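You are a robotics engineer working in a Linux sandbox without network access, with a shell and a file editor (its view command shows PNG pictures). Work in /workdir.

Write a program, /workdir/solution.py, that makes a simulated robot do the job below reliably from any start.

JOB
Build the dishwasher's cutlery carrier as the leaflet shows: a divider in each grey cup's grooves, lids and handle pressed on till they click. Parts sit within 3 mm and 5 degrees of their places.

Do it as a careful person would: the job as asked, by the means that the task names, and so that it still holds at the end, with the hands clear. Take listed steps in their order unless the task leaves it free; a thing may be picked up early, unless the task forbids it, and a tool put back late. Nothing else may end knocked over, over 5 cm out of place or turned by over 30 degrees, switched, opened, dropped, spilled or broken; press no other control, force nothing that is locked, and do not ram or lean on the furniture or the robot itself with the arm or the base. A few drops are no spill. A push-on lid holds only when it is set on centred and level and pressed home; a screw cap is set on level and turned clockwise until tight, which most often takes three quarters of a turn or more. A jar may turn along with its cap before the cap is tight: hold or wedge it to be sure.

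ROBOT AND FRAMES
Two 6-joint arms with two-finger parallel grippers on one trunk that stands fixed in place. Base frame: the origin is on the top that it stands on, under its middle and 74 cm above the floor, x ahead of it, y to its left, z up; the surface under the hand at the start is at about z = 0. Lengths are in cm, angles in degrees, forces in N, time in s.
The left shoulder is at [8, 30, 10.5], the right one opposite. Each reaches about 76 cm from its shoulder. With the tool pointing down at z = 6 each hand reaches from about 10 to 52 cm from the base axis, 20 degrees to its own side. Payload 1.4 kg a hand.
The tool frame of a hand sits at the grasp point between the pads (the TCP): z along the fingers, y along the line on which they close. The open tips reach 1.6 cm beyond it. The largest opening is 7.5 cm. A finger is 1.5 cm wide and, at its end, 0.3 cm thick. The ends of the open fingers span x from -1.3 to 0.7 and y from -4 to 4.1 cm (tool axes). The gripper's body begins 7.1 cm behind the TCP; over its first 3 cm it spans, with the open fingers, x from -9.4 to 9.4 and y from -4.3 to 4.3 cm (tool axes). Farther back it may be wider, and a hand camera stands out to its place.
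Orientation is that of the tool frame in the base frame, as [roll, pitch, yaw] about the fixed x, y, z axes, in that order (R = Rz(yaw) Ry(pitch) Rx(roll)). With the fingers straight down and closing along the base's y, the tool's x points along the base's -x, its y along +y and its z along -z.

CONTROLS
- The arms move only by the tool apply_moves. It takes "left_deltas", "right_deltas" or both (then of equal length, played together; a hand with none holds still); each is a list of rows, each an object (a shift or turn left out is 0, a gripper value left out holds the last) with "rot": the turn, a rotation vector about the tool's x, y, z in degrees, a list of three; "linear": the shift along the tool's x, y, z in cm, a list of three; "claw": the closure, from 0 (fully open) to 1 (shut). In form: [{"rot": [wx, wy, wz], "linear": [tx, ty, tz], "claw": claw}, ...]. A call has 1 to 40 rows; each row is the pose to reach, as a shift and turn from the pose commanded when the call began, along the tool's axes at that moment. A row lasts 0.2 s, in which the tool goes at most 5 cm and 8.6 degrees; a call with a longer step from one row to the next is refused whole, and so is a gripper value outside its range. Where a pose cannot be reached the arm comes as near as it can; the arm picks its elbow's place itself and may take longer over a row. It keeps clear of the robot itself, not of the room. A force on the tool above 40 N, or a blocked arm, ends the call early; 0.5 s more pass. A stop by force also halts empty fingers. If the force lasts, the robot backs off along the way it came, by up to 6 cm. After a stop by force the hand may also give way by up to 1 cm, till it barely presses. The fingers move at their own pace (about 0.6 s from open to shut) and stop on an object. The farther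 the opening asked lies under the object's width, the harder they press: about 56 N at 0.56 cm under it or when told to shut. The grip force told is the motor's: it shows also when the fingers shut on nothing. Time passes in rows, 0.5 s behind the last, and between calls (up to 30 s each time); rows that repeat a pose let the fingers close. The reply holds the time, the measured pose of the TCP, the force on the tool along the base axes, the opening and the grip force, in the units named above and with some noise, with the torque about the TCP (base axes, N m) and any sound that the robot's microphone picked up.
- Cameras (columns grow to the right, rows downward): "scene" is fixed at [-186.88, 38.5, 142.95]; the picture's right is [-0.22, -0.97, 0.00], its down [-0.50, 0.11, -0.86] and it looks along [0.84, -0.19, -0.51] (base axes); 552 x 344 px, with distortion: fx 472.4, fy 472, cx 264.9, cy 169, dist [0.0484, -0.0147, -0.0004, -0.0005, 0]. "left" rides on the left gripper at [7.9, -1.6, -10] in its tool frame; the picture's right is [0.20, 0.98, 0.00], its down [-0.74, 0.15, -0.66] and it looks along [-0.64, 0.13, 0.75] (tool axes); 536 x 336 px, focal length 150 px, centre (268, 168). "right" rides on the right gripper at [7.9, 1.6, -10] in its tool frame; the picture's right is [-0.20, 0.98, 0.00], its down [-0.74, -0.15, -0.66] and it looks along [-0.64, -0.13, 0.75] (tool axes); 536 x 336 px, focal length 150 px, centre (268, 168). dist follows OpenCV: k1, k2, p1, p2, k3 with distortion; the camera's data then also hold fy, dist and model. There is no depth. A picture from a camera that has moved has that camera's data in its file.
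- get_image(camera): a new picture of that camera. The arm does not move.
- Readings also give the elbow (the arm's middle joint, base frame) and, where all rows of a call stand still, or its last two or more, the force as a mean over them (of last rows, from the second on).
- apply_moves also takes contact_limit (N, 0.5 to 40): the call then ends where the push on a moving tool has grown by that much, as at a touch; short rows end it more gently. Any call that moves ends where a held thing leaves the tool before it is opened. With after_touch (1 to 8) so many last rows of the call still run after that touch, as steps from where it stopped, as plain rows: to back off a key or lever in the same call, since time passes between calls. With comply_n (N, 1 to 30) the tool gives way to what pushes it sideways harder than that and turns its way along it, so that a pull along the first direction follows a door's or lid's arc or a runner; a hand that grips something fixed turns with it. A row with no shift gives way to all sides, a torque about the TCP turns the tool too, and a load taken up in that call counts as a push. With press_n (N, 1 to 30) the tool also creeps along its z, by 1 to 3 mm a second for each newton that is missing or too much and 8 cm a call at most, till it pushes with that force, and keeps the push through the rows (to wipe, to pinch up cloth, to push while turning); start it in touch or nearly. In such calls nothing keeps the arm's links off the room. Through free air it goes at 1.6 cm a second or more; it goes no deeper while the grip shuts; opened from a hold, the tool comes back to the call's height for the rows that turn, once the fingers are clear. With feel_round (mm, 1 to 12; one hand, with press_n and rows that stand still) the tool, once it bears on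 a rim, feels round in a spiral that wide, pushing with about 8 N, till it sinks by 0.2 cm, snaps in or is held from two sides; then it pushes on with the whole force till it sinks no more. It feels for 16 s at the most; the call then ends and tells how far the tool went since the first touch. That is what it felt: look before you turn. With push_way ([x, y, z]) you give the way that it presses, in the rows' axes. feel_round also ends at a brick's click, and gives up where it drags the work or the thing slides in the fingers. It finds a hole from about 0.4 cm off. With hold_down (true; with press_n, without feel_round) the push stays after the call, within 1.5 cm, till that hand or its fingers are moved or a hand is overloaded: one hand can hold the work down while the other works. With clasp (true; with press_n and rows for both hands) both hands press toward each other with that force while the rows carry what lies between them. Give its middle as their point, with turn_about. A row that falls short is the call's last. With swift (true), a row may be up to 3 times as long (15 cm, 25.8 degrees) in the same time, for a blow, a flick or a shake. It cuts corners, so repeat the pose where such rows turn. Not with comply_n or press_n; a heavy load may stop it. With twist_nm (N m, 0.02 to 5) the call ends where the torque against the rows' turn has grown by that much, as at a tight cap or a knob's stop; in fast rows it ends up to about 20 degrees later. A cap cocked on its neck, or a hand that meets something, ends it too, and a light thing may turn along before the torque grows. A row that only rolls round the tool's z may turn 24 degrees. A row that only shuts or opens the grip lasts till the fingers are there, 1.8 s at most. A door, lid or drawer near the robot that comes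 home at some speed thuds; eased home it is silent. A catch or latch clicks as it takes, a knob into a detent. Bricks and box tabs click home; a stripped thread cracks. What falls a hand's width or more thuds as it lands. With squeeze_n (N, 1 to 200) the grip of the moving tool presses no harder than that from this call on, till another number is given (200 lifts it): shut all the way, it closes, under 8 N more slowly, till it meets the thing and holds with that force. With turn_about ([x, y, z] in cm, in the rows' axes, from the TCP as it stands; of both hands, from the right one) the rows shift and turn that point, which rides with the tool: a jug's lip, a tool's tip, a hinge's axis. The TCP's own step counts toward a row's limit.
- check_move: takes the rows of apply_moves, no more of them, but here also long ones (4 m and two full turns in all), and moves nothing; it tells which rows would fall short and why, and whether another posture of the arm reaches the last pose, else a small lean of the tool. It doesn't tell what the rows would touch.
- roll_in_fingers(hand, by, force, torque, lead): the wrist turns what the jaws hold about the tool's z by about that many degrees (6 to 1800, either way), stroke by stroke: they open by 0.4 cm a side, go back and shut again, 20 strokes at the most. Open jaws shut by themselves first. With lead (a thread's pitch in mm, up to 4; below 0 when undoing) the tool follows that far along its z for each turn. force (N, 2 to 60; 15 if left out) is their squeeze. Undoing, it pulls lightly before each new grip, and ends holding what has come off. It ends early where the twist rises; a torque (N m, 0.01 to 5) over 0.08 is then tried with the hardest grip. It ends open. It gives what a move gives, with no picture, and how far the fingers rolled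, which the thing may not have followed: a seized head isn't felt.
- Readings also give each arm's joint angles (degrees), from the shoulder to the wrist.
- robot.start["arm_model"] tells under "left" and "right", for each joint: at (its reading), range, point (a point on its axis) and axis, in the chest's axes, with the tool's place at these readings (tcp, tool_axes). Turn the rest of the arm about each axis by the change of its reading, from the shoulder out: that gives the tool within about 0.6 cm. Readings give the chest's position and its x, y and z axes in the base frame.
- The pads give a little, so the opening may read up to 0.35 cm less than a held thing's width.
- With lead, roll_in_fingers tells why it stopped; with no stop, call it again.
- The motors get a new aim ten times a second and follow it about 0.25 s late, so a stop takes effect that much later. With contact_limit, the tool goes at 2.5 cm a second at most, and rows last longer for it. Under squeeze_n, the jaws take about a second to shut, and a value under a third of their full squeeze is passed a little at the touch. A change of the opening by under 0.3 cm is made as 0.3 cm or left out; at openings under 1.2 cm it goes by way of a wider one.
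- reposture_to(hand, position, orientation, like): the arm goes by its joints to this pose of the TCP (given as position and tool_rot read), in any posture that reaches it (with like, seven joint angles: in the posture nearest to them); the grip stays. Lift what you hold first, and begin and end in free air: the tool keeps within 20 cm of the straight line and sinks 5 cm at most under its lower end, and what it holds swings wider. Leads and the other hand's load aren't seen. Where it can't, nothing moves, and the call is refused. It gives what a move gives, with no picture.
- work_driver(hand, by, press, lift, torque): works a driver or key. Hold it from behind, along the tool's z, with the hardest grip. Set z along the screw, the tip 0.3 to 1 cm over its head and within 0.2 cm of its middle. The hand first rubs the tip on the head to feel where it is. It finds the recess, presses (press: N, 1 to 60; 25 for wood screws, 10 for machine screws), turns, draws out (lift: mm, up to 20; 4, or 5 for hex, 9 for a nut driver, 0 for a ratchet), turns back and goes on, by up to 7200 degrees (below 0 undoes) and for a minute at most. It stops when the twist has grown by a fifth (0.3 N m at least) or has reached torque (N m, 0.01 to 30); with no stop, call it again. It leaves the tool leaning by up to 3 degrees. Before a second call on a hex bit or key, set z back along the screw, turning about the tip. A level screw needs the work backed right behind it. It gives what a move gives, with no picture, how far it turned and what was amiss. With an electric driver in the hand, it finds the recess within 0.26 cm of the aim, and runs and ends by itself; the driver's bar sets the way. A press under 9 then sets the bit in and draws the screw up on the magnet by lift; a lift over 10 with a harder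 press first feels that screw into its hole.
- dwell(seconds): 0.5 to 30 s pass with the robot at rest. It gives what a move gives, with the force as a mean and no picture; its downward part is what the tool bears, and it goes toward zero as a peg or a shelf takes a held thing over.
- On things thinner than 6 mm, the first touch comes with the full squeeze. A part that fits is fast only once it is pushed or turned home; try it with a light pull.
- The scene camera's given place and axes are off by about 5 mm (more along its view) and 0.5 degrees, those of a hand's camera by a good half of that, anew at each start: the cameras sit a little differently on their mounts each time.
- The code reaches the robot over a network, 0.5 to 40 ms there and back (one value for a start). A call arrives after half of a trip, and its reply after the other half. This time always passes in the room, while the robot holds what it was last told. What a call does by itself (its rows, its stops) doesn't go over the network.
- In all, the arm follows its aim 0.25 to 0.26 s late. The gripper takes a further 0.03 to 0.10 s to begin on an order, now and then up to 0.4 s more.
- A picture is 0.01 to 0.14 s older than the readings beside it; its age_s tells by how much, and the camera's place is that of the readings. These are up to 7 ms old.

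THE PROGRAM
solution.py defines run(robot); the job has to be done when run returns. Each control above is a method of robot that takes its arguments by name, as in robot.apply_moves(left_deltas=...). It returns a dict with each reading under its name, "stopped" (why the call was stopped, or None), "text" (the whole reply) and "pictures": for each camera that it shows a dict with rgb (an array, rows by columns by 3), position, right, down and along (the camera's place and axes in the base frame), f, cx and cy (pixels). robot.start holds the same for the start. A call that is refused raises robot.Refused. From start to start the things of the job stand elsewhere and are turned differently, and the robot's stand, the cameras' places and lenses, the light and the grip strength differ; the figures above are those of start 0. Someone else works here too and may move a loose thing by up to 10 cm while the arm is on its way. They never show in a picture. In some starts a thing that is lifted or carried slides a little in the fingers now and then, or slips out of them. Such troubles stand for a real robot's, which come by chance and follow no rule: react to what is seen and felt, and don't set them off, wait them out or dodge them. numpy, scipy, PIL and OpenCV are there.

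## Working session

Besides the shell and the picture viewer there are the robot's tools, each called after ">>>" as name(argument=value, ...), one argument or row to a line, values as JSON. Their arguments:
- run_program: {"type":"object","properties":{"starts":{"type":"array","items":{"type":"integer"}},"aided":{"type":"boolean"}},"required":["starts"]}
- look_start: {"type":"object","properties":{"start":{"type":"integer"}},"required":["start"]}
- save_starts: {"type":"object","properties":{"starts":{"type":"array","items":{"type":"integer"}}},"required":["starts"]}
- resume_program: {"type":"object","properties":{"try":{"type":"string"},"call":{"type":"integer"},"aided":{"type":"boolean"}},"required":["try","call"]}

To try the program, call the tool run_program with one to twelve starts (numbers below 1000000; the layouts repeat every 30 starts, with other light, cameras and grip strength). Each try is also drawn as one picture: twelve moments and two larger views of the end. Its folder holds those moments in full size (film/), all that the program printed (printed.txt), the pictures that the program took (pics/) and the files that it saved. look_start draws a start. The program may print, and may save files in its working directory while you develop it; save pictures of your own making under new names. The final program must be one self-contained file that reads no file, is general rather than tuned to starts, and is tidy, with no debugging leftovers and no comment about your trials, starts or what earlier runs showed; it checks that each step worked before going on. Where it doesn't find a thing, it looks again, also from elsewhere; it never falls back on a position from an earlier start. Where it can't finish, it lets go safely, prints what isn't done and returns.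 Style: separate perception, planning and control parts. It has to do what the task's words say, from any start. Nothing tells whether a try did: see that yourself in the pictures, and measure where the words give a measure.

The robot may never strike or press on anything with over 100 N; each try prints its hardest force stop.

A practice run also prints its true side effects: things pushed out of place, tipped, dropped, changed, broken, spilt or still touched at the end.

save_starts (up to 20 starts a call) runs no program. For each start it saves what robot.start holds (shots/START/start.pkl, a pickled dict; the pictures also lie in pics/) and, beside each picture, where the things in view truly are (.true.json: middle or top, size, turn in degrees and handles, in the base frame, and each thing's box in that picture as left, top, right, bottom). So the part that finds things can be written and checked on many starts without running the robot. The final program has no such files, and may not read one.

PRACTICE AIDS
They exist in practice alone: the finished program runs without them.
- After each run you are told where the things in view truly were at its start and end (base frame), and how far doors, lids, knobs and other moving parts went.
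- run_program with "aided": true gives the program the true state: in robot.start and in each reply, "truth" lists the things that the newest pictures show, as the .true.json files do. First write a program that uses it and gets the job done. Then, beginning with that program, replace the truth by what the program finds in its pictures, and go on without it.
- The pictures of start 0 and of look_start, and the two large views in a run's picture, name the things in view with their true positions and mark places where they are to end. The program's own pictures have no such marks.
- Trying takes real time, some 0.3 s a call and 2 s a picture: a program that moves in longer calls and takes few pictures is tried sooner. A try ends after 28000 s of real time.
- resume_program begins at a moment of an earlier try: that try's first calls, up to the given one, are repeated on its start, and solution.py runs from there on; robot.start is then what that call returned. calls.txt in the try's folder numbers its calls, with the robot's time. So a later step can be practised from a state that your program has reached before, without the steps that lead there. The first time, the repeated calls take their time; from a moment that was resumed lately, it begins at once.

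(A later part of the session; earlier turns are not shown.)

View /workdir/dev/m.png

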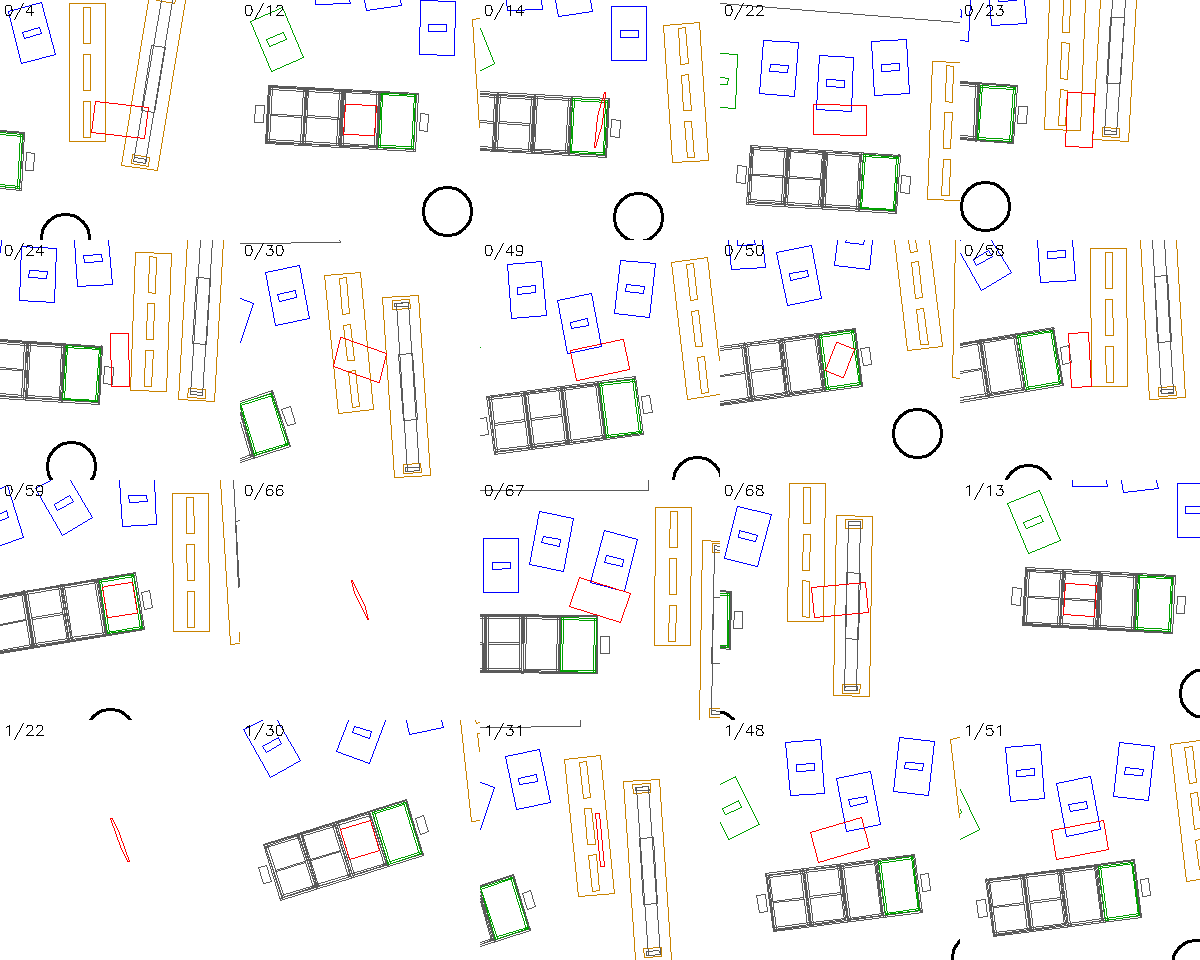

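```bash
cd /workdir && wc -l src/*.py && cat src/a_geometry.py src/b_parts.py
```

```text
   240 src/a_geometry.py
   151 src/b_parts.py
   528 src/c_perception.py
   246 src/d_search.py
   531 src/e_planning.py
   150 src/f_control.py
   444 src/g_job.py
  2290 total
"""Builds the dishwasher's cutlery carrier: cups, dividers, lids and handle, in the leaflet's order.

Lengths are in cm and angles in degrees, unless a name says otherwise. A pose is a 4 x 4 matrix.
A twist is a small motion: a shift, then a rotation vector in radians.
"""
import contextlib
import functools
import itertools

import cv2
import numpy as np
from scipy.linalg import block_diag
from scipy.spatial import cKDTree
from scipy.spatial.distance import cdist
from scipy.spatial.transform import Rotation


class Setback(Exception):
    """A step did not work out; the job looks again and goes on from what it sees."""


# ======================================================================================
# Geometry
# ======================================================================================

def shift(x, y, z):
    pose = np.eye(4)
    pose[:3, 3] = x, y, z
    return pose


def turn(axis, degrees):
    """The rotation about 'x', 'y' or 'z'; an array of angles gives an array of poses."""
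    angle = np.radians(degrees)
    i, j = {"x": (1, 2), "y": (2, 0), "z": (0, 1)}[axis]
    pose = np.zeros(np.shape(angle) + (4, 4)) + np.eye(4)
    pose[..., i, i] = pose[..., j, j] = np.cos(angle)
    pose[..., j, i] = np.sin(angle)
    pose[..., i, j] = -np.sin(angle)
    return pose


def inverse(pose):
    result = np.zeros_like(pose)
    result[..., :3, :3] = np.swapaxes(pose[..., :3, :3], -1, -2)
    result[..., :3, 3:] = -result[..., :3, :3] @ pose[..., :3, 3:]
    result[..., 3, 3] = 1
    return result


def carry(pose, points):
    return points @ np.swapaxes(pose[..., :3, :3], -1, -2) + pose[..., None, :3, 3]


def from_twist(twist):
    pose = shift(*twist[:3])
    pose[:3, :3] = cv2.Rodrigues(np.array(twist[3:], float))[0]
    return pose


def to_twist(pose):
    return np.r_[pose[:3, 3], Rotation.from_matrix(pose[:3, :3]).as_rotvec()]


def adjoint(pose):
    """Turns a twist in the pose's own axes into one in its parent's axes."""
    x, y, z = pose[:3, 3]
    result = np.zeros((6, 6))
    result[:3, :3] = result[3:, 3:] = pose[:3, :3]
    result[:3, 3:] = np.array([[0, -z, y], [z, 0, -x], [-y, x, 0]]) @ pose[:3, :3]
    return result


def spread(*sigmas, about=np.eye(4)):
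    """The covariance of a twist, from three deviations in cm and three in degrees along a pose's axes."""
    return adjoint(about) * np.r_[sigmas[:3], np.radians(sigmas[3:])] ** 2 @ adjoint(about).T


def gap(a, b):
    """The distance and the angle between two poses."""
    twist = to_twist(inverse(a) @ b)
    return np.linalg.norm(twist[:3]), np.degrees(np.linalg.norm(twist[3:]))


def heading(pose):
    return np.degrees(np.arctan2(pose[1, 0], pose[0, 0]))


def on_table(x, y, yaw):
    """A level pose at the table's height; arrays of the three give an array of poses."""
    pose = turn("z", yaw)
    pose[..., 0, 3], pose[..., 1, 3] = x, y
    return pose


def aimed(direction):
    """The smallest rotation that takes the z axis to a direction."""
    pose = np.eye(4)
    pose[:3, :3] = Rotation.align_vectors(direction, [0, 0, 1])[0].as_matrix()
    return pose


def pointing_down(position, yaw=0.0, pitch=0.0):
    """A tool pose whose camera faces along yaw, the fingers leaning that way by pitch."""
    return shift(*position) @ turn("z", yaw) @ turn("y", 180 - pitch)


def raised(pose, height):
    return shift(0, 0, height) @ pose


def between(a, b, share):
    return a @ from_twist(share * to_twist(inverse(a) @ b))


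def beads(start, end, step):
    count = int(np.ceil(np.linalg.norm(np.subtract(end, start)[:3]) / step)) + 1
    return np.linspace(start, end, count)


# ======================================================================================
# The robot's build
# ======================================================================================

SIDES = {"left": 1, "right": -1}
JOINT_LOW = np.array([-148.0, -88, 2, -88, 2, -118])
JOINT_HIGH = np.array([173.0, 118, 175, 88, 178, 118])
UPPER_ARM, FOREARM, WRIST_LINK = 26.4, np.array([24.5, 0, 6.0]), 7.4
TOOL = shift(16.63, 0, -4.4) @ turn("y", 90)
OPEN = 7.5


def arm_base(sign):
    return shift(6, 30 * sign, 10.49)


def link_frames(sign, joints):
    """The frames of the six joints and of the tool, for one posture or an array of them."""
    q = np.moveaxis(joints, -1, 0)
    steps = [turn("z", -sign * q[0]),
             shift(2, 0, 0) @ turn("y", q[1]),
             shift(0, 0, UPPER_ARM) @ turn("y", q[2] - 90),
             shift(*FOREARM) @ turn("y", q[3]),
             shift(WRIST_LINK, 0, 0) @ turn("z", sign * (q[4] - 90)),
             turn("x", -sign * q[5]),
             TOOL]
    return list(itertools.accumulate(steps, np.matmul, initial=arm_base(sign)))[1:]


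def joint_axes(sign, frames):
    """Each joint's twist per radian, as columns, in the base frame."""
    columns = [(-sign, 2), (1, 1), (1, 1), (1, 1), (sign, 2), (-sign, 0)]
    axes = np.stack([way * f[..., :3, k] for (way, k), f in zip(columns, frames)], -2)
    origins = np.stack([f[..., :3, 3] for f in frames[:6]], -2)
    return np.swapaxes(np.concatenate([np.cross(origins, axes), axes], -1), -1, -2)


def solve_joints(sign, tool):
    """The elbow-up posture that gives a tool pose (or an array of them); NaN beyond reach."""
    wrist = inverse(arm_base(sign)) @ tool @ inverse(TOOL)
    x, y, z = np.moveaxis(wrist[..., :3, 3], -1, 0)
    azimuth = np.degrees(np.arctan2(y, x))
    local = turn("z", -azimuth) @ wrist
    side = np.degrees(np.arcsin(np.clip(local[..., 1, 0], -1, 1)))
    pitch = (np.degrees(np.arctan2(-local[..., 2, 0], local[..., 0, 0])) + 90) % 360 - 90
    rest = turn("z", -side) @ turn("y", -pitch) @ local
    roll = np.degrees(np.arctan2(rest[..., 2, 1], rest[..., 1, 1]))
    out = np.hypot(x, y) - 2 - WRIST_LINK * np.cos(np.radians(pitch))
    up = z + WRIST_LINK * np.sin(np.radians(pitch))
    span, fore = np.hypot(out, up), np.linalg.norm(FOREARM)
    with np.errstate(invalid="ignore"):
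        at_elbow = np.arccos((UPPER_ARM ** 2 + fore ** 2 - span ** 2) / (2 * UPPER_ARM * fore))
        at_shoulder = np.arccos((UPPER_ARM ** 2 + span ** 2 - fore ** 2) / (2 * UPPER_ARM * span))
    shoulder = np.degrees(np.arctan2(out, up) - at_shoulder)
    elbow = 180 - np.degrees(at_elbow - np.arctan2(FOREARM[2], FOREARM[0]))
    return np.stack([-sign * azimuth, shoulder, elbow, pitch - shoulder - elbow + 90,
                     90 + sign * side, -sign * roll], -1)


def joint_room(joints):
    """Degrees left to the nearest joint limit."""
    return np.nan_to_num(np.minimum(joints - JOINT_LOW, JOINT_HIGH - joints).min(-1), nan=-99)


def gravity_torques(sign, frames):
    """What the links' weight puts on each joint, in N m."""
    masses = [(1, (0, 0, 13), 1.4), (2, (12, 0, 5), 1.0), (3, (5, 0, 2), 0.45),
              (4, (0, 0, 0), 0.4), (5, (7, 0, 0), 0.7)]
    axes = joint_axes(sign, frames)
    torques = 0
    for link, centre, mass in masses:
        x, y = np.moveaxis((frames[link] @ np.r_[centre, 1])[..., :2, None], -2, 0)
        rise = axes[..., 2, :] + axes[..., 3, :] * y - axes[..., 4, :] * x
        torques = torques - 0.098 * mass * rise * (np.arange(6) <= link)
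    return torques


def camera_mount(sign):
    pose = shift(7.92, -1.64 * sign, -10.02)
    axes = [[0.2035 * sign, 0.979, 0], [-0.7385, 0.1535 * sign, -0.6566], [-0.643, 0.1337 * sign, 0.7542]]
    pose[:3, :3] = Rotation.from_matrix(np.transpose(axes)).as_matrix()
    return pose


# A finger's corners in the tool frame; y counts outward from its gripping face.
FINGER = np.array([[0.75, 0, 1.4], [0.75, 0.25, 1.4], [-0.5, 0, 1.6], [-0.5, 0.25, 1.6],
                   [0.8, 0, -1.3], [0.8, 0.75, -1.3], [-2.4, 0, -1.3], [-2.4, 0.75, -1.3],
                   [0.8, 0, -5.6], [0.8, 2.45, -5.6], [-5.8, 0, -5.6], [-5.8, 2.5, -5.6]])

# The outline of the open right hand as its camera sees it: line ends in the tool frame.
HAND_OUTLINE = np.array([
    [-5.20, 6.43, -6.10, 0.73, 6.22, -6.27], [0.80, 6.17, -5.54, 0.83, 4.52, -1.64],
    [0.83, 4.40, -1.23, 0.83, 3.98, 1.07], [-4.53, 3.81, -5.17, -0.26, 3.65, 0.97],
    [0.69, -6.02, -6.82, 0.67, -6.03, -5.08], [0.69, -5.98, -4.89, 0.68, -4.48, -1.25],
    [0.70, -4.38, -0.83, 0.76, -3.95, 1.13], [-4.14, -3.68, -3.78, -0.40, -3.63, 1.14],
    [-0.02, 2.99, -7.10, -0.04, 0.16, -7.12], [0.48, -0.46, -6.35, 0.46, -1.54, -6.32],
    [-4.02, 2.76, -10.17, -4.02, 2.83, -9.19], [-4.05, -2.87, -10.15, -4.03, -2.91, -9.01],
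]).reshape(-1, 2, 3)


def finger_corners(opening):
    return [(FINGER + [0, opening / 2, 0]) * [1, way, 1] for way in (1, -1)]


# Balls that enclose the arm: link, then x, y, z and radius of the first and the last ball of a row.
ARM_BALLS = [(1, (0, 0, 7, 5), (0, 0, 26.4, 4.8)), (2, (3, 0, 5, 4), (24.5, 0, 6, 4)),
             (3, (3, 0, 0, 4), (7.4, 0, 4, 4.5)), (5, (0, 0, 0, 3.8), (6, 0, 0, 3.5)),
             (6, (-7.8, -4.4, -7.6, 1.8), (-7.8, 4.4, -7.6, 1.8)),
             (6, (-4.4, -4.4, -7.6, 1.9), (-4.4, 4.4, -7.6, 1.9)),
             (6, (-0.8, -4.4, -7.6, 1.8), (-0.8, 4.4, -7.6, 1.8)),
             (6, (1, 0, -12, 1.8), (6, 0, -11, 1.8)), (6, (8.5, -1.6, -10.7, 2), (8.5, 1.6, -10.7, 2))]


def arm_balls(frames):
    """Centres and radii of the balls round an arm, its fingers left out."""
    rows = [(link, beads(first, last, 0.9 * first[3])) for link, first, last in ARM_BALLS]
    return (np.concatenate([carry(frames[link], row[:, :3]) for link, row in rows], -2),
            np.concatenate([row[:, 3] for _, row in rows]))


# ======================================================================================
# The parts
# ======================================================================================

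class Solid:
    """A shape that is symmetric in x and y, built by adding and cutting out boxes in turn.

    A box is (x0, x1, y0, y1, z0, z1, filled). The shape keeps points along its edges;
    their salience is the share of them that is worth looking for.
    """

    def __init__(self, boxes, spacing=0.3):
        mirrored = [(np.round([sorted((sx * b[0], sx * b[1])), sorted((sy * b[2], sy * b[3])), b[4:6]], 3), b[6])
                    for b in boxes for sx in (1, -1) for sy in (1, -1)]
        self.cuts = [np.unique([ends[axis] for ends, _ in mirrored]) for axis in range(3)]
        self.filled = np.zeros([len(c) + 1 for c in self.cuts], bool)
        for ends, filled in mirrored:
            self.filled[tuple(slice(*np.searchsorted(c, e) + 1) for c, e in zip(self.cuts, ends))] = filled
        self.low, self.high = (np.array([c[end] for c in self.cuts]) for end in (0, -1))
        rows = np.concatenate([row for axis in range(3) for row in self._edges(axis, spacing)])
        self.points, self.along, self.outward = rows[:, :3], rows[:, 3:6], rows[:, 6:9]
        self.convex, self.salience = rows[:, 9] > 0, np.ones(len(rows))

    def _edges(self, a, spacing):
        """Yields rows of point, direction, outward signs and convexity for the edges along axis a."""
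        b, c = (a + 1) % 3, (a + 2) % 3
        cells = self.filled.transpose(a, b, c).astype(int)
        codes = cells[:, :-1, :-1] + 2 * cells[:, 1:, :-1] + 4 * cells[:, :-1, 1:] + 8 * cells[:, 1:, 1:]
        corners = {1: (1, 1, 1), 2: (-1, 1, 1), 4: (1, -1, 1), 8: (-1, -1, 1),
                   14: (-1, -1, 0), 13: (1, -1, 0), 11: (-1, 1, 0), 7: (1, 1, 0)}
        for j, k in zip(*np.nonzero(np.isin(codes, list(corners)).any(0))):
            stop = 0
            for code, run in itertools.groupby(codes[:, j, k]):
                start, stop = stop, stop + len(list(run))
                if code not in corners:
                    continue
                first, last = self.cuts[a][start - 1], self.cuts[a][stop - 1]
                if last - first > 0.32:
                    rows = np.zeros((max(1, round((last - first) / spacing)), 10))
                    rows[:, a] = first + (np.arange(len(rows)) + 0.5) / len(rows) * (last - first)
                    rows[:, [b, c, 3 + a]] = self.cuts[b][j], self.cuts[c][k], 1
                    rows[:, [6 + b, 6 + c, 9]] = corners[code]
                    yield rows

    def hides(self, eye, points):
        """Whether the shape lies between the eye and each point."""
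        rays = points - eye
        rays[np.abs(rays) < 1e-9] = 1e-9
        ends = np.stack([self.low - eye, self.high - eye])[:, None] / rays
        near, far = np.maximum(ends.min(0).max(1), 0), np.minimum(ends.max(0).min(1), 1)
        hidden = np.zeros(len(points), bool)
        index = np.nonzero(near < far)[0]
        if len(index):
            rays = rays[index]
            steps = np.concatenate([(c - e) / r[:, None] for c, e, r in zip(self.cuts, eye, rays.T)], 1)
            steps = np.sort(np.clip(steps, near[index, None], far[index, None]), 1)
            row, column = np.nonzero(np.diff(steps) > 1e-6)
            middles = eye + (steps[row, column] + steps[row, column + 1])[:, None] / 2 * rays[row]
            inside = self.filled[tuple(np.searchsorted(c, m) for c, m in zip(self.cuts, middles.T))]
            hidden[index[row[inside]]] = True
        return hidden


CUBE = np.array(list(itertools.product((-1, 1), repeat=3)))
WOOD, GREY, GREEN, BLUE = range(4)


class Kind:
    """A sort of thing: its plain body (boxes), the hue of each box and the openings that detail it.

    The roughness tells how far the true thing may differ from this shape. Its ends are the ways up that look alike.
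    """

    def __init__(self, name, hues, body, details=(), spacing=0.3, roughness=0.02):
        self.name, self.rest, self.least_quality = name, np.eye(4), 0.2
        self.plain = Solid([box + (True,) for box in body], spacing)
        self.fine = Solid([box + (True,) for box in body] + list(details), spacing)
        self.fine.salience[cKDTree(self.plain.points).query(self.fine.points)[0] > 0.6 * spacing] = 0.3
        corners = np.reshape(body, (-1, 3, 2))
        self.box_middles, self.box_halves = corners.mean(2), np.diff(corners)[..., 0] / 2
        grids = [itertools.product(*(beads([a], [b], 1.5)[:, 0] for a, b in box)) for box in corners]
        grid = np.array([point for grid in grids for point in grid])
        self.dots = np.unique(np.round(np.concatenate([grid, grid * [-1, -1, 1]]), 2), axis=0)
        self.middle = (self.plain.low + self.plain.high) / 2
        self.upended, self.ends = shift(*2 * self.middle) @ turn("x", 180), [np.eye(4)]
        self.roughness = roughness ** 2 * spread(1, 1, 1, 4, 4, 4, about=shift(*self.middle))
        self.boxes = np.array([(middle + half * CUBE) * [way, way, 1]
                               for middle, half in zip(self.box_middles, self.box_halves) for way in (1, -1)])
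        self.box_hues = np.repeat(np.broadcast_to(hues, len(body)), 2)

    def distance(self, points):
        """How far points in the thing's own axes are from its body; below zero inside it."""
        folded = np.c_[np.abs(points[:, :2]), points[:, 2]]
        beyond = np.abs(folded[:, None] - self.box_middles) - self.box_halves
        return (np.linalg.norm(np.maximum(beyond, 0), axis=2) + np.minimum(beyond.max(2), 0)).min(1)


def holes(xs, ys, zs):
    return [(*x, *y, *z, False) for x in xs for y in ys for z in zs]


def slots(middles, width):
    return [(m - width / 2, m + width / 2) for m in middles]


CUP_HEIGHT, CUP_FLOOR = 10.0, 0.3
CUP_BODY = [(2.6, 2.9, -4.5, 4.5, 0, 10), (-2.9, 2.9, 4.2, 4.5, 0, 10), (-2.9, 2.9, -4.5, 4.5, 0, 0.3)]
CUP_SLOTS = (holes(slots((0, 1.04, 2.08), 0.4), [(4.2, 4.5)], [(1, 3.6), (4.2, 8.8)])
             + holes([(2.6, 2.9)], slots(0.975 * np.arange(0.5, 4), 0.4), [(1, 3.6), (4.2, 8.8)]))
LID_BODY = [(-2.9, 2.9, -4.5, 4.5, 0.7, 1), (-1.5, 1.5, -0.57, 0.57, 1, 2.6)]
LID_SKIRT = [(2.4, 2.55, 0, 4.15, 0, 0.7, True), (0, 2.55, 4.0, 4.15, 0, 0.7, True)]

GREY_CUP = Kind("grey cup", GREY, CUP_BODY, CUP_SLOTS)
GREEN_CUP = Kind("green cup", GREEN, CUP_BODY, CUP_SLOTS)
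BLUE_LID = Kind("slotted lid", BLUE, LID_BODY,
                LID_SKIRT + holes([(0, 0.8), (1.13, 2.4)], [(0.17, 2.08), (2.42, 4)], [(0.7, 1)]))
GREEN_LID = Kind("mesh lid", GREEN, LID_BODY, LID_SKIRT)
DIVIDER = Kind("divider", GREY, [(-2.55, 2.55, -0.13, 0.13, 0, 8.9)],
               holes([(0, 0.26), (0.76, 1.28), (1.78, 2.05)], [(0, 0.13)], [(0.5, 4.2), (4.7, 8.4)]))
FRAME = Kind("frame", GREY,
             [(-12.5, 12.5, -4.85, 4.85, 0, 0.35), (-12.5, 12.5, 4.62, 4.85, 0, 2.85),
              (-0.1, 0.1, -4.85, 4.85, 0, 2.85), (6.1, 6.3, -4.85, 4.85, 0, 2.85),
              (12.3, 12.5, -4.85, 4.85, 0, 2.85), (13.0, 14.45, -1.43, 1.43, 0, 3.6)],
             holes([(k * 1.045 + 0.21, min(k * 1.045 + 0.84, 12.1)) for k in range(12)],
                   [(0.2, 2.22), (2.62, 4.4)], [(0, 0.35)])
             + [(12.5, 14.8, 0, 1.2, 0, 0.35, True), (12.5, 13.0, 0, 0.8, 0, 2.5, True),
                (13.27, 14.2, 0, 1.18, 0.35, 3.6, False)])
HANDLE = Kind("handle", (GREY, GREY, BLUE),
              [(13.45, 14.05, -1, 1, 0, 17.6), (-14.05, 14.05, -1, 1, 16.95, 17.6), (-5.5, 5.5, -1.15, 1.15, 16.05, 17.75)])
DIVIDER_STAND = Kind("divider stand", WOOD,
                     [(-11.5, 11.5, -3, 3, 0, 1.2), (-3, 3, -0.6, 0.6, 0, 3), (4.8, 10.8, -0.6, 0.6, 0, 3)],
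                     spacing=0.5, roughness=0.15)
HANDLE_STAND = Kind("handle stand", WOOD, [(-15, 15, -3, 3, 0, 1.2), (13, 14.5, -1.45, 1.45, 0, 3.4)],
                    spacing=0.5, roughness=0.12)
LEAFLET = Kind("leaflet", GREY, [(-21, 21, -0.1, 0.1, 0, 30)], spacing=1.0, roughness=0.4)
TRUNK = Kind("trunk", GREY, [(-5.5, 5.5, -5.5, 5.5, 0, 7), (-3.5, 3.5, -3.5, 3.5, 0, 12), (-2, 2, -2, 2, 0, 70)],
             spacing=3)
GRIPPER = Solid([(0, 1.6, 0, 0.8, -1.8, 1.4, True), (0, 3, 0, 2, -5.6, -1.8, True), (0, 6, 0, 4.5, -20, -5.6, True)], 3)

LEAFLET.rest, LEAFLET.least_quality, HANDLE.least_quality = turn("x", 30), 0.15, 0.11
DIVIDER.ends.append(DIVIDER.upended)

CUPS, LIDS = (GREY_CUP, GREEN_CUP), (BLUE_LID, GREEN_LID)
STAND_FLOOR, DIVIDER_PITCH = 1.2, 7.8
FRAME_FLOOR, FRAME_WALL, SOCKET_TOP, BAY_PITCH = 0.4, 2.85, 3.6, 6.2
LID_SKIRT_HEIGHT, GROOVE_DEPTH = 0.7, 8.65
CLICKING, CARRIED = (*LIDS, HANDLE), (*CUPS, *LIDS, DIVIDER, HANDLE)
PROUD = 0.4
HANDLE_OUTLINE = np.array([(x, 0, z) for x in (-14, 14) for z in (0, 9, 17.6)] + [(x, 0, 17.6) for x in (-7, 0, 7)])
```

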